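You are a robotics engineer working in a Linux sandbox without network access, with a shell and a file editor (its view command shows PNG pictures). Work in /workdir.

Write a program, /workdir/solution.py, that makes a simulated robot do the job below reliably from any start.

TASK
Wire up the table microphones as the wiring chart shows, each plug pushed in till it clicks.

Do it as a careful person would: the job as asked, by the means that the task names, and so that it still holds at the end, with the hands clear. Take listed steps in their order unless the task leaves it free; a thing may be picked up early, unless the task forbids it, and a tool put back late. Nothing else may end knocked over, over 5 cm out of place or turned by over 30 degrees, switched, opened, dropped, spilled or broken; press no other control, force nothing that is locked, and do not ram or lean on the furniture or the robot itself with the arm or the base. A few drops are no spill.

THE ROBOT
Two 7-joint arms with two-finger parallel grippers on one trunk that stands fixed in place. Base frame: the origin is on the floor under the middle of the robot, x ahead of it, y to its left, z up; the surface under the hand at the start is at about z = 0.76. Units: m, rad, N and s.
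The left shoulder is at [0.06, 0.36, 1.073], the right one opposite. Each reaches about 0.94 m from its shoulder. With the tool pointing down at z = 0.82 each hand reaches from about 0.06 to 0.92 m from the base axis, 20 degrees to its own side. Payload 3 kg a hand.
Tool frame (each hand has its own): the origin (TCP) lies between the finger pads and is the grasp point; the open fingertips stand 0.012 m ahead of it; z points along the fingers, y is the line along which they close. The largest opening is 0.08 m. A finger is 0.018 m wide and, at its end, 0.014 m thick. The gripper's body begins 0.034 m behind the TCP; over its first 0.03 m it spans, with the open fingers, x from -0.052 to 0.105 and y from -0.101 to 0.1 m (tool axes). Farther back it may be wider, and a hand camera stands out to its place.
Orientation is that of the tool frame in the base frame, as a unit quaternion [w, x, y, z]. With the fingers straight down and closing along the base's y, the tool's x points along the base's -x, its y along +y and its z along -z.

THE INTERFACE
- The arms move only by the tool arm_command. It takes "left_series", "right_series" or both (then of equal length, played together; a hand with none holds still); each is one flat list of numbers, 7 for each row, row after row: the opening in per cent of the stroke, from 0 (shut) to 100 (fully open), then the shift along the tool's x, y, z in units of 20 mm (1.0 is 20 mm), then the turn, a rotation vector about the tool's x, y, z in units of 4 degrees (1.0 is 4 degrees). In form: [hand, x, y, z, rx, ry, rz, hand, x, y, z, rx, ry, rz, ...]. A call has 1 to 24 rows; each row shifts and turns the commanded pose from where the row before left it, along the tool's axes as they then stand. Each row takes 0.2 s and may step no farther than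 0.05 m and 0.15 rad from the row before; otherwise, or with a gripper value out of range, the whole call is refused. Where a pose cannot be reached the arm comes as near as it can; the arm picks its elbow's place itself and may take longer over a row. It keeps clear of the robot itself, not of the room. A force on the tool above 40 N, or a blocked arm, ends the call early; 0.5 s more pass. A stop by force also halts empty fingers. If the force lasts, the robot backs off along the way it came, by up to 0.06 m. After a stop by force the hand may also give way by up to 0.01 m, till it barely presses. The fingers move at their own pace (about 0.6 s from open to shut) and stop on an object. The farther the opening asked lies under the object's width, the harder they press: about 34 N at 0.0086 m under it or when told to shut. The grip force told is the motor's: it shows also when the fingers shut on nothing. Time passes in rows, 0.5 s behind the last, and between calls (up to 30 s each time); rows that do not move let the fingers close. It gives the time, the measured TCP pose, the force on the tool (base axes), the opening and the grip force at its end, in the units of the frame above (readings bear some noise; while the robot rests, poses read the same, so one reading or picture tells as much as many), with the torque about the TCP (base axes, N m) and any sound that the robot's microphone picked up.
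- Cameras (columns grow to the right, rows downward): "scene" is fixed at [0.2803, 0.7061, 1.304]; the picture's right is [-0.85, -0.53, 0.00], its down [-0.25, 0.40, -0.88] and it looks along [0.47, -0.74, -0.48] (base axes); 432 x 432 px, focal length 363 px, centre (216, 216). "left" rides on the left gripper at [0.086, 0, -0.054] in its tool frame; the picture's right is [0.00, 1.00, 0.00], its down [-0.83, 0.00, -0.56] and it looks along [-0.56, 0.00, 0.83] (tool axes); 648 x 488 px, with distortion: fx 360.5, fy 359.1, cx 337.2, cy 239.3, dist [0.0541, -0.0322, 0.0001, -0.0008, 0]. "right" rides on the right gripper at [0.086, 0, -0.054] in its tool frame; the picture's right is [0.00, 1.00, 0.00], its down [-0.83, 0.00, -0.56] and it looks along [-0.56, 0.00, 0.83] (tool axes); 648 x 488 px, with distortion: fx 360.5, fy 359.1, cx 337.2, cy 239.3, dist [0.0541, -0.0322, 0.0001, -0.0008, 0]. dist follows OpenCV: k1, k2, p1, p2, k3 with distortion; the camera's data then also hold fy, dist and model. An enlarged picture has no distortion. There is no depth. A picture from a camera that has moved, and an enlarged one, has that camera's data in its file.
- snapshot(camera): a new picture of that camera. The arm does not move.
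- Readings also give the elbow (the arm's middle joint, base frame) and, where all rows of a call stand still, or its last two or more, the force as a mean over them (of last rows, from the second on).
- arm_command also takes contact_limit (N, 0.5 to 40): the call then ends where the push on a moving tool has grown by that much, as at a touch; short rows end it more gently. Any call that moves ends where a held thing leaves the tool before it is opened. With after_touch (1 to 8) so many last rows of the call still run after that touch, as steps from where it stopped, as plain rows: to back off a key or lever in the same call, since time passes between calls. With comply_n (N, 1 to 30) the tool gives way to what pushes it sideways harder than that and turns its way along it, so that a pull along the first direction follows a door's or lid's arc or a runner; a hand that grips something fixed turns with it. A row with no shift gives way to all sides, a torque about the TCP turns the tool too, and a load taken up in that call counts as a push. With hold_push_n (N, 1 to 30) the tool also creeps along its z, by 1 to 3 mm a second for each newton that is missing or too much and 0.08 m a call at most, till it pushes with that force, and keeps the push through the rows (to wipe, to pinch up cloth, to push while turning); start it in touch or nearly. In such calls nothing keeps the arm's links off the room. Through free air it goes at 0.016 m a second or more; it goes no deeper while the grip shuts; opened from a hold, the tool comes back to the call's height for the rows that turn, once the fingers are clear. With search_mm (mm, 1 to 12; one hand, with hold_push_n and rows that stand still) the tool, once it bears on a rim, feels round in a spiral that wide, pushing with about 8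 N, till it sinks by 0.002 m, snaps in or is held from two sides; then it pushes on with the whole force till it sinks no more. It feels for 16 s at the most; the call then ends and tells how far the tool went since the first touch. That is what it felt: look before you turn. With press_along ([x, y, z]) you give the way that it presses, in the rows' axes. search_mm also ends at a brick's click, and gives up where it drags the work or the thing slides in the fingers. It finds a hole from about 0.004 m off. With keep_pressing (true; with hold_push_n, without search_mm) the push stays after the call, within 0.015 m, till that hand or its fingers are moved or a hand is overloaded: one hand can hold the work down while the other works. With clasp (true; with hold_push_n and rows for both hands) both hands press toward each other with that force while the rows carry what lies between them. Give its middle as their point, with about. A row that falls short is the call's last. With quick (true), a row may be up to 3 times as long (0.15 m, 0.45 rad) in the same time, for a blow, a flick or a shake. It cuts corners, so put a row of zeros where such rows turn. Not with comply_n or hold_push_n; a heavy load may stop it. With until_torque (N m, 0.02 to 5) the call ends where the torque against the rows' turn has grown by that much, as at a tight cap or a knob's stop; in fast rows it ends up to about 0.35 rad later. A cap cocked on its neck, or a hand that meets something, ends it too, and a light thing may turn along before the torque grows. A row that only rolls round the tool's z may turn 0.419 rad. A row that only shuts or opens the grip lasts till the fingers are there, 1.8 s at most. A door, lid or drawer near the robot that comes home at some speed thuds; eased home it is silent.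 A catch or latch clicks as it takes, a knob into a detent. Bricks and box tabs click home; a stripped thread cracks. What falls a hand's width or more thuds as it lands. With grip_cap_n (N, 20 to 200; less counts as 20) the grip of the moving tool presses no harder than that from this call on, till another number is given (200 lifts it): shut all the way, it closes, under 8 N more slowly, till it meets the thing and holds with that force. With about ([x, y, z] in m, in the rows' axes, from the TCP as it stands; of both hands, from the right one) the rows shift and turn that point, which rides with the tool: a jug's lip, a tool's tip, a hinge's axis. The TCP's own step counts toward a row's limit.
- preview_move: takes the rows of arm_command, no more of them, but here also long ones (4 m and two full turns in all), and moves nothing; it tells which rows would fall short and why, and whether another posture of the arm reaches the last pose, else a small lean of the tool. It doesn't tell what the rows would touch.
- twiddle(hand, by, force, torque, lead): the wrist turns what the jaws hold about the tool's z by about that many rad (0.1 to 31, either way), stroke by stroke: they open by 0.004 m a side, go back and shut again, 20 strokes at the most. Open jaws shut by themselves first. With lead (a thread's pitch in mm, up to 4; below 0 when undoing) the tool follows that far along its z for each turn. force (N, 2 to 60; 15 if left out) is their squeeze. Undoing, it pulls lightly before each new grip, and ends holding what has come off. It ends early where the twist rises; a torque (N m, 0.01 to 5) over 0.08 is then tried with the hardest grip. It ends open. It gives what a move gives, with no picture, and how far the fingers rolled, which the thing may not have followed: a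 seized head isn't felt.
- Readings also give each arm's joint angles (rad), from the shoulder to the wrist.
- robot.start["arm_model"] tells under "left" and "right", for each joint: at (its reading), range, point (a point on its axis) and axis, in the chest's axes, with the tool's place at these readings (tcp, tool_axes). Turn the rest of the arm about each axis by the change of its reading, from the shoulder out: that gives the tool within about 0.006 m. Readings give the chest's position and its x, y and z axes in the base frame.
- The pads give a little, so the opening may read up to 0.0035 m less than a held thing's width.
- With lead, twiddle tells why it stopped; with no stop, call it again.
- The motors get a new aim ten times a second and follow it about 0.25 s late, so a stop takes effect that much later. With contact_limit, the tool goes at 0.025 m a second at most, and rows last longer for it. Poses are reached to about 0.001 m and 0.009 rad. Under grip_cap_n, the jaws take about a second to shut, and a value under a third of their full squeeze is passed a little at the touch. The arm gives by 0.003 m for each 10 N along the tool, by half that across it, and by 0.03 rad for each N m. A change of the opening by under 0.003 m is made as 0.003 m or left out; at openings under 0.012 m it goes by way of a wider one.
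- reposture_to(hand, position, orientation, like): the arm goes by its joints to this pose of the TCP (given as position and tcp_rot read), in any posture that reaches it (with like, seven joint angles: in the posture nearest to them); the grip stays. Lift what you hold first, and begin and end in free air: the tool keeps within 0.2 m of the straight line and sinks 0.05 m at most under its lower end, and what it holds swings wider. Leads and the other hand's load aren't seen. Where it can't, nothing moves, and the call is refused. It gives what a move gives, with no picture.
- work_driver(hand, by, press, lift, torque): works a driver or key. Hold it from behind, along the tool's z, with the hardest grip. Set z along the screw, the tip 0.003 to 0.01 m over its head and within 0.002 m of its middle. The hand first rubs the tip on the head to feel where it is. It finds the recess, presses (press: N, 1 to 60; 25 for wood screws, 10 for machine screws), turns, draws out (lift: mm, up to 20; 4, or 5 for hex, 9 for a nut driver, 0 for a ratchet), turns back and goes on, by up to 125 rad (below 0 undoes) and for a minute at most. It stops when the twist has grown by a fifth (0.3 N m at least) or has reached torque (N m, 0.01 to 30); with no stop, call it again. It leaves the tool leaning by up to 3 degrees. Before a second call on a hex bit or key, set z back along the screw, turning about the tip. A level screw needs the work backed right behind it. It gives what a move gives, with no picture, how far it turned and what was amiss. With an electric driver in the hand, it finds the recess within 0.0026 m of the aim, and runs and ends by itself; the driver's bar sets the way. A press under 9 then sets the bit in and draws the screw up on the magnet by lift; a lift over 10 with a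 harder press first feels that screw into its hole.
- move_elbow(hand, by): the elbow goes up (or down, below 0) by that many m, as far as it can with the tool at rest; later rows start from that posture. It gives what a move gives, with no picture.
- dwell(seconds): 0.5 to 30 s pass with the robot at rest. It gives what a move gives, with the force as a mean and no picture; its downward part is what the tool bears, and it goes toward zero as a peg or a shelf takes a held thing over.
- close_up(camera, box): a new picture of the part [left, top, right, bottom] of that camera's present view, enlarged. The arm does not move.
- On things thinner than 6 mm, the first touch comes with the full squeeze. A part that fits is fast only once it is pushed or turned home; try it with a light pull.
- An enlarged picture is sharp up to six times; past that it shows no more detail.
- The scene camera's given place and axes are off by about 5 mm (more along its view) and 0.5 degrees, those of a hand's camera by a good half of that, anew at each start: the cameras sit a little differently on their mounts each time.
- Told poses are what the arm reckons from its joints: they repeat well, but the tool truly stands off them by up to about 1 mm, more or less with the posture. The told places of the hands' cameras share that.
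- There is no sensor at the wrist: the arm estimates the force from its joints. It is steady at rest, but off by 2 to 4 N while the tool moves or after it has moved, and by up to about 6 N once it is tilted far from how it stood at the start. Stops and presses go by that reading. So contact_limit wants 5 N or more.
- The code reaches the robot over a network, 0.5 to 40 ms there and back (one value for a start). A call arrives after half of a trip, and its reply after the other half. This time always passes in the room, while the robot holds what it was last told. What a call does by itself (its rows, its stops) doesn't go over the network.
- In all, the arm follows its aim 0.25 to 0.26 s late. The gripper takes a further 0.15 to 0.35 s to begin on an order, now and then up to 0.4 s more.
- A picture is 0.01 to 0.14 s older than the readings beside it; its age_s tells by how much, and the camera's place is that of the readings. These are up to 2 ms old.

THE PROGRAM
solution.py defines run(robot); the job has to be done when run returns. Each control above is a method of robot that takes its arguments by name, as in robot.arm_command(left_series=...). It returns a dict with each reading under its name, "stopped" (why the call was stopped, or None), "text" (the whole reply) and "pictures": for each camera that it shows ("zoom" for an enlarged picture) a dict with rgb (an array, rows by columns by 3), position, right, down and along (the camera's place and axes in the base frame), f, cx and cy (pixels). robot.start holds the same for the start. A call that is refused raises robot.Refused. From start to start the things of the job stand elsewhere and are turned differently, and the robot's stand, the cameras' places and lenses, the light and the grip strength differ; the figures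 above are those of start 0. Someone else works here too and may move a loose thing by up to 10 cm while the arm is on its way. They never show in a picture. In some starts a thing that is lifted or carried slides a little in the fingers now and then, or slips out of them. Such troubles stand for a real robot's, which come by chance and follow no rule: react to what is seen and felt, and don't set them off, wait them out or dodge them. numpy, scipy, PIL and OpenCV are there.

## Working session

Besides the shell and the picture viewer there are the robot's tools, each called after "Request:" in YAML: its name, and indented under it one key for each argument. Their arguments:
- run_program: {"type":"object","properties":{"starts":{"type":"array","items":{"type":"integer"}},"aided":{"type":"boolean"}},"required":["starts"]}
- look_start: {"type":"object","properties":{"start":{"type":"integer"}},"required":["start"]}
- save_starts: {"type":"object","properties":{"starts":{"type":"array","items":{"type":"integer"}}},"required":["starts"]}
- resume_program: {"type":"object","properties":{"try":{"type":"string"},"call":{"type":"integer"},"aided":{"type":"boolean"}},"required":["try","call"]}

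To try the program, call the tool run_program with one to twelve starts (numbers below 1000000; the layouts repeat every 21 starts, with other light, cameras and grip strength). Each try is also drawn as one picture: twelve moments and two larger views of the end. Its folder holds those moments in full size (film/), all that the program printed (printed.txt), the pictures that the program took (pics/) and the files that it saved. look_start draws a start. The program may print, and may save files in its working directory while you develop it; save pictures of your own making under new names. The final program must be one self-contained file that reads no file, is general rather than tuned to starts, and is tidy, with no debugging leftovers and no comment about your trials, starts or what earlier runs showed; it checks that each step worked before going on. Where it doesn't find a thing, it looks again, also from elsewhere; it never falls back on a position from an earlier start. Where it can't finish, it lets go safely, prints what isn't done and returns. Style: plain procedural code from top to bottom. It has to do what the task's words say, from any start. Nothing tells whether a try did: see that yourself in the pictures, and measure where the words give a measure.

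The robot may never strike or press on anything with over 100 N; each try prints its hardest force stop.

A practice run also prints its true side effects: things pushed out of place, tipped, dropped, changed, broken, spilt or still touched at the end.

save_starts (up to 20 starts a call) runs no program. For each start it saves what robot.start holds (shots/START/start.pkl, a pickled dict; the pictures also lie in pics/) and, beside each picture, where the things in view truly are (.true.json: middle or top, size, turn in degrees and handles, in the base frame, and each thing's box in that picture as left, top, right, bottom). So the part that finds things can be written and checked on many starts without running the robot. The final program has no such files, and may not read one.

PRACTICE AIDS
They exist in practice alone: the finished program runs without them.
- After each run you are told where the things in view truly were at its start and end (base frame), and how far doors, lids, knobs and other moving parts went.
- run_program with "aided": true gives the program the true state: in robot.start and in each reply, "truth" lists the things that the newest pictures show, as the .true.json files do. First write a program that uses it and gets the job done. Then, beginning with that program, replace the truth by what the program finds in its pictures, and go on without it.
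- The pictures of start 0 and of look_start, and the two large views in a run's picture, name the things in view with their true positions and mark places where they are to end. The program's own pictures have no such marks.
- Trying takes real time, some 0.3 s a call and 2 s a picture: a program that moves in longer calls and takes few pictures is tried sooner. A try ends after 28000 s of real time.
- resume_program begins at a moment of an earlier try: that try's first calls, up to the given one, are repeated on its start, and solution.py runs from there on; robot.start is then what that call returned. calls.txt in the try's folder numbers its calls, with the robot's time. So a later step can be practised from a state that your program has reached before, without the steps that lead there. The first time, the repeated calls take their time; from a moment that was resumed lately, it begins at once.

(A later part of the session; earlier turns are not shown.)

```bash
cd /workdir && wc -l src/*.py dev/dbg.py && cat src/a_base.py src/b_camera.py
```

```text
  153 src/a_base.py
  103 src/b_camera.py
  157 src/c_units.py
  230 src/d_leads.py
  162 src/e_moves.py
  368 src/f_plug.py
  439 src/g_plan.py
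   52 dev/dbg.py
 1664 total
"""Wires up the table microphones.

Headings are in degrees about the vertical (0 is straight ahead).  A hand's tilt is how far its
fingers lean toward its heading; its camera is on the side that it leans away from.
"""
from collections import namedtuple
from itertools import product

import cv2
import numpy as np
from scipy import ndimage
from scipy.optimize import least_squares
from scipy.spatial.distance import cdist
from scipy.spatial.transform import Rotation

TABLE_Z, TABLE_EDGE_X = 0.760, 0.545
UP = np.array([0.0, 0.0, 1.0])
SIDE = {'left': 1, 'right': -1}
SHOULDER = {'left': np.array([0.06, 0.36, 1.073]), 'right': np.array([0.06, -0.36, 1.073])}

state = {}


# ---------------------------------------------------------------- geometry

def ahead(heading):
    a = np.radians(heading)
    return np.array([np.cos(a), np.sin(a), 0.0])


def leftward(heading):
    return ahead(heading + 90)


def wrap(angle):
    return (angle + 180) % 360 - 180


def heading_of(vector):
    return np.degrees(np.arctan2(vector[1], vector[0]))


def at_height(point, z):
    return np.array([point[0], point[1], z])


def tool_axes(heading, tilt, roll=0.0):
    return Rotation.from_euler('ZXY', [heading, roll, 180 - tilt], degrees=True).as_matrix()


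def level_axes(heading):
    return np.column_stack([ahead(heading), leftward(heading), UP])


# ---------------------------------------------------------------- the arms

def call(name, **arguments):
    reply = getattr(state['robot'], name)(**arguments)
    state['now'] = {**state['now'], **reply}
    state['clicked'] |= any(line.startswith('heard') and 'snap' in line for line in reply['text'].split('\n'))
    return reply


def tool_pose(hand):
    w, x, y, z = state['now'][hand + '_tcp_rot']
    return np.array(state['now'][hand + '_position'], float), Rotation.from_quat([x, y, z, w]).as_matrix()


def wrist_middle(hand, point):
    return heading_of(point - SHOULDER[hand]) - 44 * SIDE[hand]


def wrist_heading(hand, point, heading):
    """The heading, give or take whole turns, that lies nearest the middle of the wrist's range."""
    return wrist_middle(hand, point) + wrap(heading - wrist_middle(hand, point))


def reaches(hand, point, heading, tilt, roll=0.0):
    pointing = tool_axes(heading, tilt, roll)[:, 2]
    wrist = point - 0.207 * pointing - SHOULDER[hand]
    stretch = np.hypot(wrist @ pointing, np.linalg.norm(np.cross(wrist, pointing)) - 0.088)
    return stretch < 0.695 and abs(wrap(heading - wrist_middle(hand, point))) < 158


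def stance(hand):
    """Place, heading, tilt and roll of a hand."""
    point, axes = tool_pose(hand)
    heading = heading_of(axes[:, 1]) - 90
    heading = state['heading'][hand] + wrap(heading - state['heading'][hand])
    tilt = np.arctan2(axes[:, 2] @ ahead(heading), -axes[:, 0] @ ahead(heading))
    return point, heading, np.degrees(tilt), np.degrees(np.arcsin(axes[2, 1]))


def row_between(opening, begin, end):
    axes = tool_axes(*begin[1:])
    turn = Rotation.from_matrix(axes.T @ tool_axes(*end[1:])).as_rotvec(degrees=True)
    return [min(opening / 0.0008, 100), *(axes.T @ (end[0] - begin[0]) / 0.02), *(turn / 4)]


def between(begin, end, share):
    return tuple(a + (b - a) * share for a, b in zip(begin, end))


def play(hand, rows, **options):
    for first in range(0, len(rows), 22):
        series = [float(value) for row in rows[first:first + 22] for value in row]
        reply = call('arm_command', **{hand + '_series': series}, **options)
        state['heading'][hand] = stance(hand)[1]
        if reply['stopped']:
            dbg('   stopped', hand, reply['stopped'][:150], stance(hand))
            break
    return reply


def go(hand, stances, step=0.045, **options):
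    """Moves a hand through stances, slowly where it goes down among things; with no roll given, the fingertips are level."""
    way = [stance(hand)]
    for end in stances:
        begin, end = way[-1], (*end, 0.0)[:4]
        turn = np.linalg.norm(np.subtract(end[1:], begin[1:]))
        sinking = min(begin[0][2], TRAVEL_Z) - end[0][2]
        count = max(1, int(np.ceil(max(np.linalg.norm(end[0] - begin[0]) / step, sinking / 0.018, turn / 7.5))))
        way += [between(begin, end, (k + 1) / count) for k in range(count)]
    return play(hand, [row_between(state['opening'][hand], *ends) for ends in zip(way, way[1:])], **options)


def shift(hand, by, step=0.02, **options):
    point, *angles = stance(hand)
    return go(hand, [(point + by, *angles)], step, **options)


def settle(hand, point, *angles):
    """Corrects the hand till it stands as asked; tells whether it came near."""
    for _ in range(3):
        if np.linalg.norm(stance(hand)[0] - point) > 0.0004:
            go(hand, [(point, *angles)], 0.015)
    return np.linalg.norm(stance(hand)[0] - point) < 0.002


def set_fingers(hand, opening):
    state['opening'][hand] = min(opening, 0.08)
    return play(hand, [[state['opening'][hand] / 0.0008, 0, 0, 0, 0, 0, 0]])


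def force_on(hand):
    return np.array(state['now'][hand + '_force'], float)


def start(robot):
    state.update(robot=robot, now=dict(robot.start), heading={hand: 0.0 for hand in SIDE}, working=None,
                 opening={hand: 0.08 for hand in SIDE}, mount={hand: CAMERA_MOUNT for hand in SIDE},
                 wired=[], latched={}, failed=[], tipped=1, snags=0, clicked=False, held=None)
    state['first view'] = {hand: make_view(hand, robot.start['pictures'][hand]) for hand in SIDE}


# ---------------------------------------------------------------- the hand cameras

CAMERA_MOUNT = np.array([0.086, 0.0, -0.054])
PAD_REAR_X, PAD_FRONT_X, PAD_TIP_Z, PAD_TOP_Z, PAD_DEPTH = 0.0112, -0.0055, 0.0086, -0.0073, 0.0081


def make_view(hand, picture):
    point, axes = tool_pose(hand)
    return {'rgb': picture['rgb'].astype(np.float32), 'tool': (point, axes),
            'origin': point + axes @ state['mount'][hand],
            'axes': np.array([picture['right'], picture['down'], picture['along']], float),
            'focal': np.array([picture['f'], picture.get('fy', picture['f'])]),
            'centre': np.array([picture['cx'], picture['cy']]) - 0.5,
            'dist': np.array(picture.get('dist', np.zeros(5)), float),
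            'opening': state['now'][hand + '_opening'], 'hand': hand}


def look(hand):
    return make_view(hand, call('snapshot', camera=hand)['pictures'][hand])


def project(view, points):
    """Pixels of points; those behind the camera or far to its side land outside the picture."""
    local = (points - view['origin']) @ view['axes'].T
    depth = np.maximum(local[..., 2], 1e-4)
    x, y = np.clip(local[..., 0] / depth, -1.3, 1.3), np.clip(local[..., 1] / depth, -1.0, 1.0)
    k1, k2, p1, p2, k3 = view['dist']
    r2 = np.minimum(x * x + y * y, 1.6)
    gain = 1 + r2 * (k1 + r2 * (k2 + r2 * k3))
    bent = np.stack([x * gain + 2 * p1 * x * y + p2 * (r2 + 2 * x * x),
                     y * gain + 2 * p2 * x * y + p1 * (r2 + 2 * y * y)], -1)
    return view['centre'] + view['focal'] * bent


def sample(image, pixels):
    flat = np.asarray(pixels, np.float32).reshape(-1, 2)
    padded = np.vstack([flat, np.zeros((-len(flat) % 512, 2), np.float32)]).reshape(-1, 512, 2)
    values = cv2.remap(image, padded, None, cv2.INTER_LINEAR, borderMode=cv2.BORDER_REPLICATE)
    return values.reshape((-1,) + image.shape[2:])[:len(flat)].reshape(pixels.shape[:-1] + image.shape[2:])


def blur(image, sigma):
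    return cv2.GaussianBlur(np.asarray(image, np.float32), (0, 0), sigma)


def clear_of_fingers(view):
    """1 where the picture shows the room, 0 on its rim and on the hand's own fingers."""
    point, axes = view['tool']
    free = np.zeros(view['rgb'].shape[:2], np.uint8)
    free[2:-2, 2:-2] = 1
    for side in (-1, 1):
        corners = np.array([[x, side * (view['opening'] / 2 + y), z] for x in (-0.011, 0.013)
                            for y, z in ((-0.002, 0.011), (0.016, 0.011), (-0.002, -0.012), (0.03, -0.04), (0.02, -0.01))])
        cv2.fillConvexPoly(free, cv2.convexHull(project(view, point + corners @ axes.T).astype(np.int32)), 0)
    return free.astype(np.float32)


def mount_seen_in(view):
    """Where the camera sits on the hand, from the edges of the finger pads in its picture."""
    point, axes = view['tool']
    half = view['opening'] / 2
    ends = np.array([edge for s in (-1, 1) for edge in (
        [(PAD_REAR_X, s * (half + PAD_DEPTH), PAD_TOP_Z + 0.002), (PAD_REAR_X - 0.001, s * (half + PAD_DEPTH), PAD_TIP_Z - 0.002)],
        [(PAD_REAR_X - 0.001, s * (half + 0.002), PAD_TIP_Z), (PAD_REAR_X - 0.001, s * (half + 0.007), PAD_TIP_Z)],
        [(PAD_FRONT_X, s * (half + 0.001), PAD_TOP_Z), (PAD_FRONT_X, s * (half + 0.005), PAD_TOP_Z)])])
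    share = np.linspace(0, 1, 8)[None, :, None]
    edges = point + (ends[:, :1] * (1 - share) + ends[:, 1:] * share) @ axes.T
    pixels = project(view, edges)
    run = pixels[:, -1] - pixels[:, 0]
    normal = np.stack([-run[:, 1], run[:, 0]], 1) / np.linalg.norm(run, axis=1)[:, None]
    pads = project(view, point + np.repeat([[0, -half - 0.004, 0.002], [0, half + 0.004, 0.002]], 3, 0) @ axes.T)
    normal *= np.sign(((pixels.mean(1) - pads) * normal).sum(1))[:, None]

    image = blur(view['rgb'], 1.0)
    steps = np.arange(-0.0105, 0.0106, 0.00075)
    offsets = np.stack(np.meshgrid(steps, steps, steps), -1).reshape(-1, 3)
    tried = project(view, edges - offsets[:, None, None])
    levels = np.log(image + 8)
    step = sample(levels, tried + 2.5 * normal[:, None]) - sample(levels, tried - 2.5 * normal[:, None])
    contrast = np.minimum(np.linalg.norm(step, axis=-1), 1.0)
    contrast[:, [0, 3]] = 2 * np.clip(step[:, [0, 3]].mean(-1), 0, 1)
    offset = offsets[np.argmax(contrast.mean((1, 2)) - 0.002 * ((offsets / 0.003) ** 2).sum(1))]

    for span in (5.0, 3.5):
        pixels = project(view, edges - offset)
        across = np.arange(-span, span + 0.01, 0.25)
        profile = sample(image, pixels[:, None] + across[:, None, None] * normal[:, None, None]).mean(2)
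        slope = np.linalg.norm(profile[:, 8:] - profile[:, :-8], axis=-1) + 1e-3
        crest = np.maximum(slope - 0.7 * slope.max(1, keepdims=True), 0)
        found = pixels.mean(1) + normal * ((crest * across[4:-4]).sum(1) / crest.sum(1))[:, None]
        weight = np.minimum(slope.max(1) / 15, 1)
        offset = least_squares(lambda x: ((project(view, edges - x).mean(1) - found) * normal).sum(1) * weight,
                               offset, x_scale=1e-3, loss='soft_l1', f_scale=0.7).x
    return axes.T @ (view['origin'] + offset - point)


def calibrate(hand, views):
    """Sets the camera's place on the hand from these pictures, and corrects them too."""
    state['mount'][hand] = np.median([mount_seen_in(view) for view in views], axis=0)
    for view in views:
        view['origin'] = view['tool'][0] + view['tool'][1] @ state['mount'][hand]
```

```bash
cd /workdir && cat src/e_moves.py
```

```text
# ---------------------------------------------------------------- moving and looking

TRAVEL_Z, OVER_LOOPS_Z, CARRY_Z = 0.90, 0.882, 0.82
PLAIN_POSTURE = [0.0, -0.5, 0.0, 2.7, 0.0, 0.95, 0.0]
# Points on a hand in its tool frame: fingers, body, the nose on its front and the camera behind.
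HAND_OUTLINE = np.array(
    [(x, y, z) for x in (-0.009, 0.009) for y, z in ((-0.045, -0.025), (-0.028, 0.012), (0, 0.012), (0.028, 0.012), (0.045, -0.025))]
    + [(x, y, z) for y in np.linspace(-0.101, 0.101, 15) for x, z in (
        (-0.03, -0.07), (-0.017, -0.034), (-0.006, -0.034), (0.006, -0.034), (0.017, -0.034), (0.0215, -0.046), (0.026, -0.058), (0.03, -0.07))]
    + [(-0.052, y, -0.046) for y in (-0.01, 0.01)]
    + [(x, y, z) for y in (-0.02, 0, 0.02) for x, z in ((0.08, -0.034), (0.105, -0.064), (0.06, -0.06))])
# Where along the table each hand stops to look at the units.
UNIT_STATIONS = {'right': (-0.52, -0.25), 'left': (0.0, 0.26)}
# How far to each side of the row's middle a plug may be laid.
TABLE_SPAN = {'left': 0.73, 'right': -0.68}


def hand_room(point, *angles):
    """The least distance between a hand in this stance and the obstacles; below 0 where they overlap."""
    outline = point + HAND_OUTLINE @ tool_axes(*angles).T
    middles, axes, halves = state['obstacles']
    outside = np.abs((outline - middles[:, None]) @ axes) - halves[:, None]
    return (np.linalg.norm(np.maximum(outside, 0), axis=-1) + np.minimum(outside.max(-1), 0)).min()


def way_room(stances):
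    return min(hand_room(*between(*ends, share)) for ends in zip(stances, stances[1:]) for share in np.linspace(0, 1, 16))


def note_obstacles():
    state['obstacles'] = [np.array(column) for column in zip(*obstacles())]


def table_end(hand):
    return np.mean([unit['first place'][1] for unit in state['units'].values()]) + TABLE_SPAN[hand]


def withdraw(hand, **options):
    """Lifts a hand straight up, its fingers as they are, till it is over all cords."""
    return shift(hand, max(TRAVEL_Z - stance(hand)[0][2], 0.01) * UP, 0.025, **options)


def travel(hand, point, heading, tilt, roll=0.0):
    """Takes an empty hand to a stance, over the top of whatever is between; tells whether it met nothing."""
    if state['working'] not in (None, hand):
        park(state['working'])
    state['working'] = hand
    here = stance(hand)
    there = (point, wrist_heading(hand, point, heading), tilt, roll)
    level = max(TRAVEL_Z, min(here[0][2], point[2]))
    stances = [there]
    if here[0][2] < level - 0.005:
        stances.insert(0, (at_height(here[0], level), *here[1:]))
    if point[2] < level - 0.005:
        stances.insert(-1, (at_height(point, level), *there[1:]))
    if not go(hand, stances)['stopped']:
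        return True
    state['snags'] += 1
    set_fingers(hand, 0.012)
    withdraw(hand, contact_limit=12)
    return False


def wound_up(hand):
    return abs(state['now'][hand + '_joint angles'][2]) > 0.7


def park(hand):
    """Takes a hand out of the way, and unwinds its arm if the joints have crept round."""
    state['working'] = None
    travel(hand, np.array([0.40, 0.38 * SIDE[hand], 1.0]), 0, 0)
    state['working'] = None
    if wound_up(hand):
        dbg('  UNWIND', hand, state['now'][hand + '_joint angles'])
        try:
            call('reposture_to', hand=hand, position=state['now'][hand + '_position'],
                 orientation=state['now'][hand + '_tcp_rot'], like=PLAIN_POSTURE)
        except state['robot'].Refused as refusal:
            print('The arm stays as it is:', refusal)


def survey_units():
    """Finds all units; where one is missed, looks again from other places."""
    views = []
    park('left')
    for x, z, aside in ((0.62, 0.925, 0.0), (0.58, 0.95, 0.10), (0.65, 0.91, -0.10)):
        for hand, stops in UNIT_STATIONS.items():
            seen = []
            for y in stops:
                travel(hand, np.array([x, y + aside, z]), 0, 22)
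                seen.append(look(hand))
            calibrate(hand, seen + [state['first view'][hand]])
            views += seen
        state['units'] = find_units(views)
        if state['units']:
            for unit in state['units'].values():
                fit_unit(unit, views)
                unit['first place'] = unit['place']
            note_obstacles()
            for view in views: dbg_keep(view, 'unit')
            return True
    return False


def scan_table(hands, aside=0.0):
    """Maps the table in front of these hands."""
    views = []
    for hand in sorted(hands, key=lambda hand: hand != state['working']):
        state['opening'][hand] = 0.08
        last = table_end(hand) - 0.17 * SIDE[hand]
        stops = sorted(np.linspace(0, last, 1 + int(np.ceil(abs(last) / 0.205))), reverse=True)
        for y in stops if stance(hand)[0][1] > np.mean(stops) else stops[::-1]:
            travel(hand, np.array([0.655, y + aside * SIDE[hand], 1.0]), 0, -18)
            view = look(hand)
            dbg_keep(view, 'over')
            views.append(mark_colours(view))
        if wound_up(hand):
            park(hand)
            state['working'] = hand
    state['table'] = map_table(views)


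def measure_socket(hand, socket):
    """Looks at a socket from close by and moves its unit to what is seen; tells whether it was found."""
    unit = unit_of(socket)
    for back, aside in ((0.05, 0.0), (0.07, 0.02), (0.06, -0.03), (0.05, 0.04)):
        if aside < 0:
            travel(hand, np.array([0.60, socket_place(unit, socket)[1], 0.94]), 0, 22)
            follow_unit(look(hand), socket)
        travel(hand, socket_place(unit, socket) + level_axes(unit['heading']) @ [-back, aside, 0.07], unit['heading'], 20)
        view = look(hand)
        dbg_keep(view, 'socket')
        ray = plate_ray(view, unit, socket, 0.022)
        if ray is not None:
            was = dict(unit)
            for _ in range(2):
                mouth = view['origin'] + ray * (unit['sockets'][socket][2] - view['origin'][2]) / ray[2]
                unit['place'] = unit['place'] + mouth - socket_place(unit, socket)
                unit['heading'] = face_heading(view, unit)
                unit['place'] = unit['place'] + mouth - socket_place(unit, socket)
                finer = plate_ray(view, unit, socket, 0.004)
                ray = ray if finer is None else finer
            note_obstacles()
            dbg('  socket', socket, hand, 'moved', 1000 * (mouth - socket_place(was, socket))[:2], 'turned', unit['heading'] - was['heading'])
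            return True
    return False


def check_sockets():
    """Looks along the units, and strikes the sockets that show empty off the wired ones."""
    for hand in sorted(SIDE, key=lambda hand: hand != state['working']):
        for y in UNIT_STATIONS[hand][::-1]:
            travel(hand, np.array([0.62, y, 0.925]), 0, 22)
            view = look(hand)
            dbg_keep(view, 'end')
            for socket in state['wired'][:]:
                if abs(plug_in(socket)['place'][1] - y) < 0.2 and plate_ray(view, unit_of(socket), socket) is not None:
                    dbg('EMPTY', socket)
                    state['wired'].remove(socket)
    note_obstacles()
```

```bash
cd /workdir && cat src/f_plug.py
```

```text
# ---------------------------------------------------------------- handling a plug

# A grip: the hand's tilt, its roll and its turn against the plug, how far behind the body's middle it
# takes the plug, how far the fingertips stay over the table, and how much it is disliked.
Grip = namedtuple('Grip', 'tilt roll turn back lift dislike')
UPRIGHT_GRIPS = [Grip(20, 0, 0, 0.005, 0.0055, 0.0), Grip(10, 0, 0, 0.004, 0.0055, 0.4)]
LOW_GRIPS = [Grip(30, 0, 0, 0.011, 0.004, 0.6), Grip(30, 0, 0, 0.015, 0.002, 1.2)]
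# A rolled hand reaches nearer to a seat, and a turned one spares the wrist; they only serve to move a plug.
MOVING_GRIPS = UPRIGHT_GRIPS + [Grip(10, 0, 180, 0.002, 0.0055, 0.8)] + [
    Grip(10, roll, turn, 0.003, 0.006, 1.0 + turn / 400) for roll in (10, -10) for turn in (0, 180)]
# Where a plug is tried at its socket: how far left of and above the place that was seen.
TRIES = [(0, 0), (0, -0.001), (0, 0.001), (0.001, 0), (-0.001, 0), (0, -0.0023), (0, 0.0023)]
FINGERTIP_EDGE = np.array([-0.009, 0.0, 0.012])
# In a squeeze: how far beside the plug's axis the fingers are, and how far the seat's top is over the lower one.
SQUEEZE_ASIDE, SQUEEZE_RISE = 0.0138, TABLE_Z + SEAT_SIZE[2] - LOW_Z - 0.001


def grip_stance(plug, grip):
    heading, tilt = plug['heading'] + grip.turn, np.radians(grip.tilt)
    rise = grip.lift + 0.012 * np.cos(tilt) + 0.009 * np.sin(tilt) - BODY_HEIGHT / 2
    return plug['place'] + tool_axes(heading, 0, grip.roll) @ [grip.back, 0, -rise], heading, grip.tilt, grip.roll


def holding_stance(held, plug):
    """Where the hand stands when the plug that it holds lies like this one."""
    heading, tilt = plug['heading'] + held['turn'], held['tilt'] + plug.get('nose up', 0) * np.cos(np.radians(held['turn']))
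    point = plug['place'] - tool_axes(heading, tilt) @ held['middle']
    return point, wrist_heading(held['hand'], point, heading), tilt, 0.0


def still_holds(held):
    return state['now'][held['hand'] + '_opening'] > held['width'] - 0.003


def let_go(hand, colour):
    set_fingers(hand, BODY_WIDTH[colour] + 0.012)
    state['held'] = None
    withdraw(hand)


def roll_over(hand):
    """Turns a plug that was taken on its narrow side, as low as the hand can, so that it falls flat when let go."""
    point, heading, *_ = stance(hand)
    state['tipped'] *= -1
    angles = heading, 10, 56 * state['tipped'] * np.sign(ahead(heading)[1])
    high = at_height(point, TABLE_Z + 0.012 - (HAND_OUTLINE @ tool_axes(*angles)[2]).min())
    while way_room([(high, heading, 10, 0), (high, *angles)]) < 0.01:
        high[0] -= 0.01
    go(hand, [(high, heading, 10, 0), (high, *angles)], 0.02)
    set_fingers(hand, 0.024)
    go(hand, [(at_height(high, TRAVEL_Z), heading, 10)])


def reach_for(hand, plug, grip):
    """Brings the open fingers down on both sides of a plug; gives the plug as seen from close by, or None."""
    for _ in range(3):
        # The gap beside the plug is too narrow for a neighbour's cord to get in.
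        state['opening'][hand] = BODY_WIDTH[plug['colour']] + 0.0045 + 0.0002 * abs(grip.roll)
        point, *angles = grip_stance(plug, grip)
        if not travel(hand, point + 0.05 * UP, *angles):
            break
        view = look(hand)
        dbg_keep(view, 'hover')
        seen = fit_plug(view, plug, (0.011, 0.011, 0, 14, 0))
        dbg('  hover', hand, plug['colour'], 'fit', seen['fit'], 1000 * (seen['place'] - plug['place'])[:2], seen['heading'] - plug['heading'])
        point, heading, *angles = grip_stance(seen, grip)
        plug, angles = seen, (wrist_heading(hand, point, heading), *angles)
        if seen['fit'] < 0.27 or hand_room(point, *angles) < 0:
            break
        go(hand, [(point + 0.02 * UP, *angles)], 0.02)
        go(hand, [(point, *angles)], 0.005, contact_limit=9)
        if stance(hand)[0][2] < point[2] + 0.002 and settle(hand, point, *angles):
            return seen
        dbg('  landed', 1000 * (stance(hand)[0] - point)[2])
        # A finger has come down on a neighbour: opening the hand slides that aside.
        shift(hand, -0.0015 * UP)
        set_fingers(hand, state['opening'][hand] + 0.04)
        withdraw(hand)
    return None


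def pick_up(hand, plug, grip):
    """Takes a plug off the table; gives how it sits in the hand, or None."""
    colour, seen = plug['colour'], reach_for(hand, plug, grip)
    if seen:
        set_fingers(hand, 0.0)
        point, axes = tool_pose(hand)
        held = {'hand': hand, 'colour': colour, 'middle': (seen['place'] - point) @ axes * [1, 0, 1],
                'tilt': stance(hand)[2], 'turn': grip.turn, 'width': state['now'][hand + '_opening']}
        dbg('  gripped', held['width'], 1000 * held['middle'], stance(hand), force_on(hand))
        if -0.0024 < held['width'] - BODY_WIDTH[colour] < 0.0015:
            state['held'] = held
            shift(hand, (CARRY_Z - point[2]) * UP)
            if still_holds(held):
                return held
        elif abs(held['width'] - BODY_HEIGHT) < 0.002:
            dbg('  ROLL OVER')
            roll_over(hand)
            return None
        let_go(hand, colour)
    state['failed'].append((plug['place'], grip))
    return None


def carry(held, plug):
    """Takes the held plug to this place, round or over whatever is between; tells whether it arrived."""
    hand = held['hand']
    here, there = stance(hand), holding_stance(held, plug)
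    lowest = OVER_LOOPS_Z if any(plug_in(socket)['place'][2] > LOW_Z for socket in state['wired']) else CARRY_Z
    toward = (there[0] - here[0]) / np.linalg.norm(there[0] - here[0])
    ways = []
    for level, back in ((lowest, 0), (lowest, 0.02), (lowest, 0.05), (OVER_LOOPS_Z, 0), (TRAVEL_Z, 0)):
        # A high lift goes aslant, so as not to draw the cord taut.
        lifted = (at_height(here[0] + 0.4 * (level - CARRY_Z) * toward, max(level, here[0][2])), *here[1:])
        over = (at_height(there[0], max(level, there[0][2])), *there[1:])
        turned = [((lifted[0] + over[0]) / 2 - [back, 0, 0], *there[1:])] if back else []
        ways.append([here, lifted, *turned, over, there])
    need = min(0.008, hand_room(*here) - 0.001, hand_room(*there) - 0.001)
    way = next((way for way in ways if way_room(way) >= need), ways[-1])
    dbg('  carry way', [w is way for w in ways].index(True), way_room(way))
    return not go(hand, way[1:], 0.025)['stopped'] and still_holds(held)


def peeling(plug, other, hand=None):
    """The way of a plug as its lead is peeled off the table till it hangs free; with a hand given, within its easy reach.

    The plug's nose goes up, so that the cord takes no set where it leaves the boot.
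    """
    heading, angles = heading_of(plug['place'] - other['place']), np.radians([0, 10, 25, 45, 65, 90, 90])
    top = other['place'] + 0.042 * ahead(heading)
    if hand:
        top[:2] = min(top[0], 0.63), max(top[1] * SIDE[hand], 0.08) * SIDE[hand]
    rises = 0.31 * np.sin(angles) + [0, 0, 0, 0, 0, 0, 0.05]
    return [{'place': plug['place'] + (1 - np.cos(angle)) * (top - plug['place']) + rise * UP, 'heading': heading,
             'nose up': 30 * min(angle, 1)} for angle, rise in zip(angles, rises)]


def lay_down(held):
    """Lowers the held plug onto the table where it is, or nearer to the robot where there is no room, and lets go."""
    hand = held['hand']
    point, *angles = stance(hand)
    low = at_height(point, PLUG_Z + 0.0012 - (tool_axes(*angles) @ held['middle'])[2])
    while hand_room(low, *angles) < 0.003:
        low[0] -= 0.01
    if still_holds(held):
        go(hand, [(at_height(low, point[2]), *angles), (at_height(low, min(point[2], low[2] + 0.02)), *angles)], 0.02)
        go(hand, [(low, *angles)], 0.005, contact_limit=8)
    let_go(hand, held['colour'])


def depth_in(held, socket):
    """How far the held plug's tip is past a socket's mouth."""
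    point, axes = tool_pose(held['hand'])
    touching = plug_in(socket, TIP_LENGTH[held['colour']])
    return (point + axes @ held['middle'] - touching['place']) @ ahead(touching['heading'])


def ease_off(hand, inward):
    """Takes the push off a hand, whose arm has given under it."""
    shift(hand, 0.0002 * min(force_on(hand) @ inward, 0) * inward)


def start_plug(held, socket):
    """Feels the held plug's tip into a socket; tells whether it went in."""
    hand, length, axes = held['hand'], TIP_LENGTH[held['colour']], level_axes(unit_of(socket)['heading'])
    inward, rim = axes[:, 0], -0.0025 if socket in STACK_SOCKETS else -0.0005
    state['clicked'] = False
    if carry(held, plug_in(socket, length + 0.011)):
        dbg_look(hand, 'before')
        for left, up in TRIES:
            before = plug_in(socket, length + 0.004)
            before['place'] += axes @ [0, left, up]
            if not (still_holds(held) and settle(hand, *holding_stance(held, before))):
                break
            shift(hand, (0.004 + length) * inward, 0.001, contact_limit=7)
            depth = depth_in(held, socket)
            dbg('   touch', 1000 * depth, 1000 * left, 1000 * up, np.round(force_on(hand) @ axes, 1), state['clicked'])
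            if state['clicked'] or depth > rim + 0.0022 or depth > 0.0011 and socket in STACK_SOCKETS:
                unit_of(socket)['place'] = unit_of(socket)['place'] + left * axes[:, 1]
                return True
            rim = max(rim, depth)
            shift(hand, -(depth + 0.005) * inward, 0.003)
        shift(hand, -0.03 * inward, 0.005)
    dbg('  LAY DOWN')
    return False


def push_on(hand, inward, unloaded, force, free_way):
    """Pushes in short steps till a click, this force, or the end of the way; tells whether it met anything."""
    begin, push, allowed_for, met, limit = stance(hand)[0], 0.0, 0.0, False, free_way
    # A tilted hand gives way upward under a push, which would cock the plug in its socket.
    rise = 0.000075 * np.sin(np.radians(2 * stance(hand)[2]))
    for _ in range(16):
        gone = (stance(hand)[0] - begin) @ inward
        if push > 8 and not met:
            met, limit = True, gone + 0.0065
        if state['clicked'] or push > force or gone >= limit:
            break
        stopped = shift(hand, 0.002 * inward - rise * (push - allowed_for) * UP)['stopped']
        allowed_for, push = push, unloaded - force_on(hand) @ inward
        dbg('     push', 1000 * (stance(hand)[0] - begin) @ inward, push, state['clicked'])
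        if stopped:
            break
    return met


def work_in(hand, axes, unloaded):
    """Pushes harder and harder on a plug's shoulders while leading its tail round, which frees a cocked plug."""
    begin, inward, aside = stance(hand)[0], axes[:, 0], np.zeros(3)
    for step in range(12):
        if state['clicked'] or (stance(hand)[0] - begin) @ inward > 0.006:
            break
        missing = 14 + 0.7 * step - (unloaded - force_on(hand) @ inward)
        before, aside = aside, axes @ [0, 0.002 * np.sin(step * np.pi / 2), 0.0007 + 0.002 * np.cos(step * np.pi / 2)]
        shift(hand, aside - before + np.clip(missing / 5000, -0.001, 0.0015) * inward)
        dbg('     push', 1000 * (stance(hand)[0] - begin) @ inward, unloaded - force_on(hand) @ inward, state['clicked'])
    shift(hand, -aside)


def tap(hand, inward, run_up):
    """Draws the fingers back and brings them forward briskly; the lagging arm turns back a centimetre short of its aim."""
    shift(hand, -run_up * inward, 0.007)
    point, *angles = stance(hand)
    way = [(point + reach * inward, *angles) for reach in (0, 0.047, 0.002, run_up - 0.008)]
    play(hand, [row_between(state['opening'][hand], *ends) for ends in zip(way, way[1:])])


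def push_shoulders(held, socket):
    """Lets go of a plug in the stack, so that it can set itself straight, and pushes on its shoulders.

    Where the stack slides away from that, the plug gets a tap, which the stack's own mass stands against.
    """
    hand, unit, home = held['hand'], unit_of(socket), plug_in(socket)['place']
    axes, angles = level_axes(unit['heading']), (stance(hand)[1], 20, 0)
    inward, (point, tool) = axes[:, 0], tool_pose(hand)
    reach = BODY_LENGTH / 2 * inward + tool_axes(*angles) @ FINGERTIP_EDGE
    behind = at_height(point + tool @ held['middle'], home[2]) - reach - 0.006 * inward
    set_fingers(hand, held['width'] + 0.007)
    go(hand, [(behind, *angles)], 0.005)
    settle(hand, behind, *angles)
    set_fingers(hand, BOOT_WIDTH + 0.001)
    dbg('  SHOULDERS'); dbg_look(hand, 'shoulders')
    run_up, gone = 0.025, -np.inf
    for attempt in range(7):
        unloaded = force_on(hand) @ inward
        if state['clicked'] or not push_on(hand, inward, unloaded, 8, 0.028):
            break
        if attempt == 0:
            work_in(hand, axes, unloaded)
        ease_off(hand, inward)
        before, gone = gone, (stance(hand)[0] + reach - home) @ inward
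        if state['clicked'] or gone + np.linalg.norm(unit['place'] - unit['first place']) > 0.036:
            break
        if gone - before < 0.004:
            run_up = max(run_up - 0.004, 0.014)
        tap(hand, inward, run_up)
        dbg('  TAP', 1000 * gone, 1000 * run_up, state['clicked'])


def push_home(held, socket):
    """Pushes a started plug home in the stack; tells whether it is in the socket."""
    hand, inward = held['hand'], ahead(unit_of(socket)['heading'])
    push_on(hand, inward, force_on(hand) @ inward, 20, TIP_LENGTH[held['colour']] + 0.004 - depth_in(held, socket))
    ease_off(hand, inward)
    if not state['clicked']:
        push_shoulders(held, socket)
    let_go(hand, held['colour'])
    return state['clicked'] or not measure_socket(hand, socket)


def leave_started(held, socket):
    """Puts a started plug deep enough into a seat to stay there, and lets go."""
    inward = ahead(unit_of(socket)['heading'])
    for _ in range(3):
        if depth_in(held, socket) < 0.0055:
            shift(held['hand'], 0.003 * inward, 0.001)
            dbg('   deeper', 1000 * depth_in(held, socket), np.round(force_on(held['hand']) @ inward, 1))
    ease_off(held['hand'], inward)
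    let_go(held['hand'], held['colour'])


def squeeze_stance(plug, aside, step):
    """A hand set across a seat's face, and its opening, after so many steps of a squeeze.

    One fingertip is beside the plug's boot, the other on the seat's top.
    """
    axes = level_axes(plug['heading'])
    low = plug['place'] + axes @ [-0.0175 + 0.0022 * step, aside, 0.001]
    high = plug['place'] + axes @ [0.0565 - 0.0016 * step, aside, 0.001 + SQUEEZE_RISE]
    angles = plug['heading'] + 90, 0, -np.degrees(np.arcsin(SQUEEZE_RISE / np.linalg.norm(high - low)))
    return ((low + high) / 2 - 0.012 * tool_axes(*angles)[:, 2], *angles), np.linalg.norm(high - low)


def see_started(hand, plug, side):
    """Looks at a plug that stands in a seat; gives it as if it stood straight and how far its tail is left of that, or None."""
    axes = level_axes(plug['heading'])
    there, state['opening'][hand] = squeeze_stance(plug, side * SQUEEZE_ASIDE, 0)
    travel(hand, there[0] + 0.045 * UP, *there[1:])
    view = look(hand)
    dbg_keep(view, 'side')
    seen = fit_plug(view, plug, (0.012, 0.007, 0, 11, 0))
    along, left, _ = (seen['place'] - plug['place']) @ axes
    lean = np.sin(np.radians(seen['heading'] - plug['heading']))
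    mouth = left + (BODY_LENGTH / 2 + 0.005) * lean
    dbg('  side', hand, 'fit', seen['fit'], 1000 * along, 1000 * mouth, seen['heading'] - plug['heading'])
    if seen['fit'] < 0.29:
        return None
    return {**plug, 'place': plug['place'] + axes @ [along, mouth - np.clip(mouth, -0.0012, 0.0012), 0]}, -(BODY_LENGTH + 0.005) * lean


def squeeze(hand, plug, side, tail, press):
    """Draws a started plug in with one finger, while the other bears on the seat's top with this force."""
    aside = side * (SQUEEZE_ASIDE + min(side * tail, 0))
    wide, _ = squeeze_stance(plug, side * (SQUEEZE_ASIDE + 0.003 + max(1.6 * side * tail, 0)), 0)
    there, _ = squeeze_stance(plug, aside, 0)
    go(hand, [(wide[0] + 0.03 * UP, *wide[1:]), (wide[0] + 0.003 * UP, *wide[1:])], 0.012)
    settle(hand, there[0] + 0.003 * UP, *there[1:])
    unloaded = force_on(hand)[2]
    shift(hand, -0.007 * UP, 0.003)
    for _ in range(5):
        missing = press - (force_on(hand)[2] - unloaded)
        if missing < 1.5:
            break
        shift(hand, -min(missing / 1800, 0.004) * UP, 0.003)
    for step in range(1, 11):
        later, opening = squeeze_stance(plug, aside, step)
        stopped = play(hand, [row_between(opening, there, later), row_between(opening, later, later)])['stopped']
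        there = later
        point, axes = tool_pose(hand)
        fingertip = point + axes @ [0, state['now'][hand + '_opening'] / 2, 0.012]
        dbg('    ', step, np.round(1000 * (fingertip - plug['place']) @ level_axes(plug['heading']), 1), np.round(force_on(hand) @ level_axes(plug['heading']), 1), state['now'][hand + '_grasp_force'], 'SNAP' if state['clicked'] else '')
        if state['clicked'] or stopped or (fingertip - plug['place']) @ ahead(plug['heading']) > -0.002:
            break
    set_fingers(hand, state['now'][hand + '_opening'] + 0.006)
    withdraw(hand)


def squeeze_home(socket):
    """Squeezes a started plug home in a seat, which would slide away from a plain push.

    Tells whether a plug is seen in the socket.
    """
    plug, inner = plug_in(socket, 0.006), -np.sign(unit_of(socket)['sockets'][socket][1])
    there, _ = squeeze_stance(plug, inner * SQUEEZE_ASIDE, 0)
    hand = min(SIDE, key=lambda hand: (not reaches(hand, *there), hand != state['working']))
    for press in (11, 14, 17, 17):
        seen = see_started(hand, plug, inner)
        if not seen:
            return False
        plug, tail = seen
        # The finger goes on the side that the plug leans to, and so sets it straight.
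        outer, _ = squeeze_stance(plug, -inner * (SQUEEZE_ASIDE + 0.008), 0)
        side = -inner if inner * tail < -0.001 and hand_room(outer[0] + 0.01 * UP, *outer[1:]) > 0.003 else inner
        dbg('   squeeze', 'inner' if side == inner else 'OUTER', 1000 * tail * side)
        squeeze(hand, plug, side, tail, press)
        if state['clicked']:
            return True
    return see_started(hand, plug, inner) is not None


def rake(hand, begin, end):
    state['failed'].append((begin, None))
    state['opening'][hand] = 0.0
    if travel(hand, begin + 0.02 * UP, 0, 20) and not shift(hand, -0.02 * UP, 0.004, contact_limit=9)['stopped']:
        shift(hand, end - begin, 0.005, contact_limit=9)
    withdraw(hand)
```

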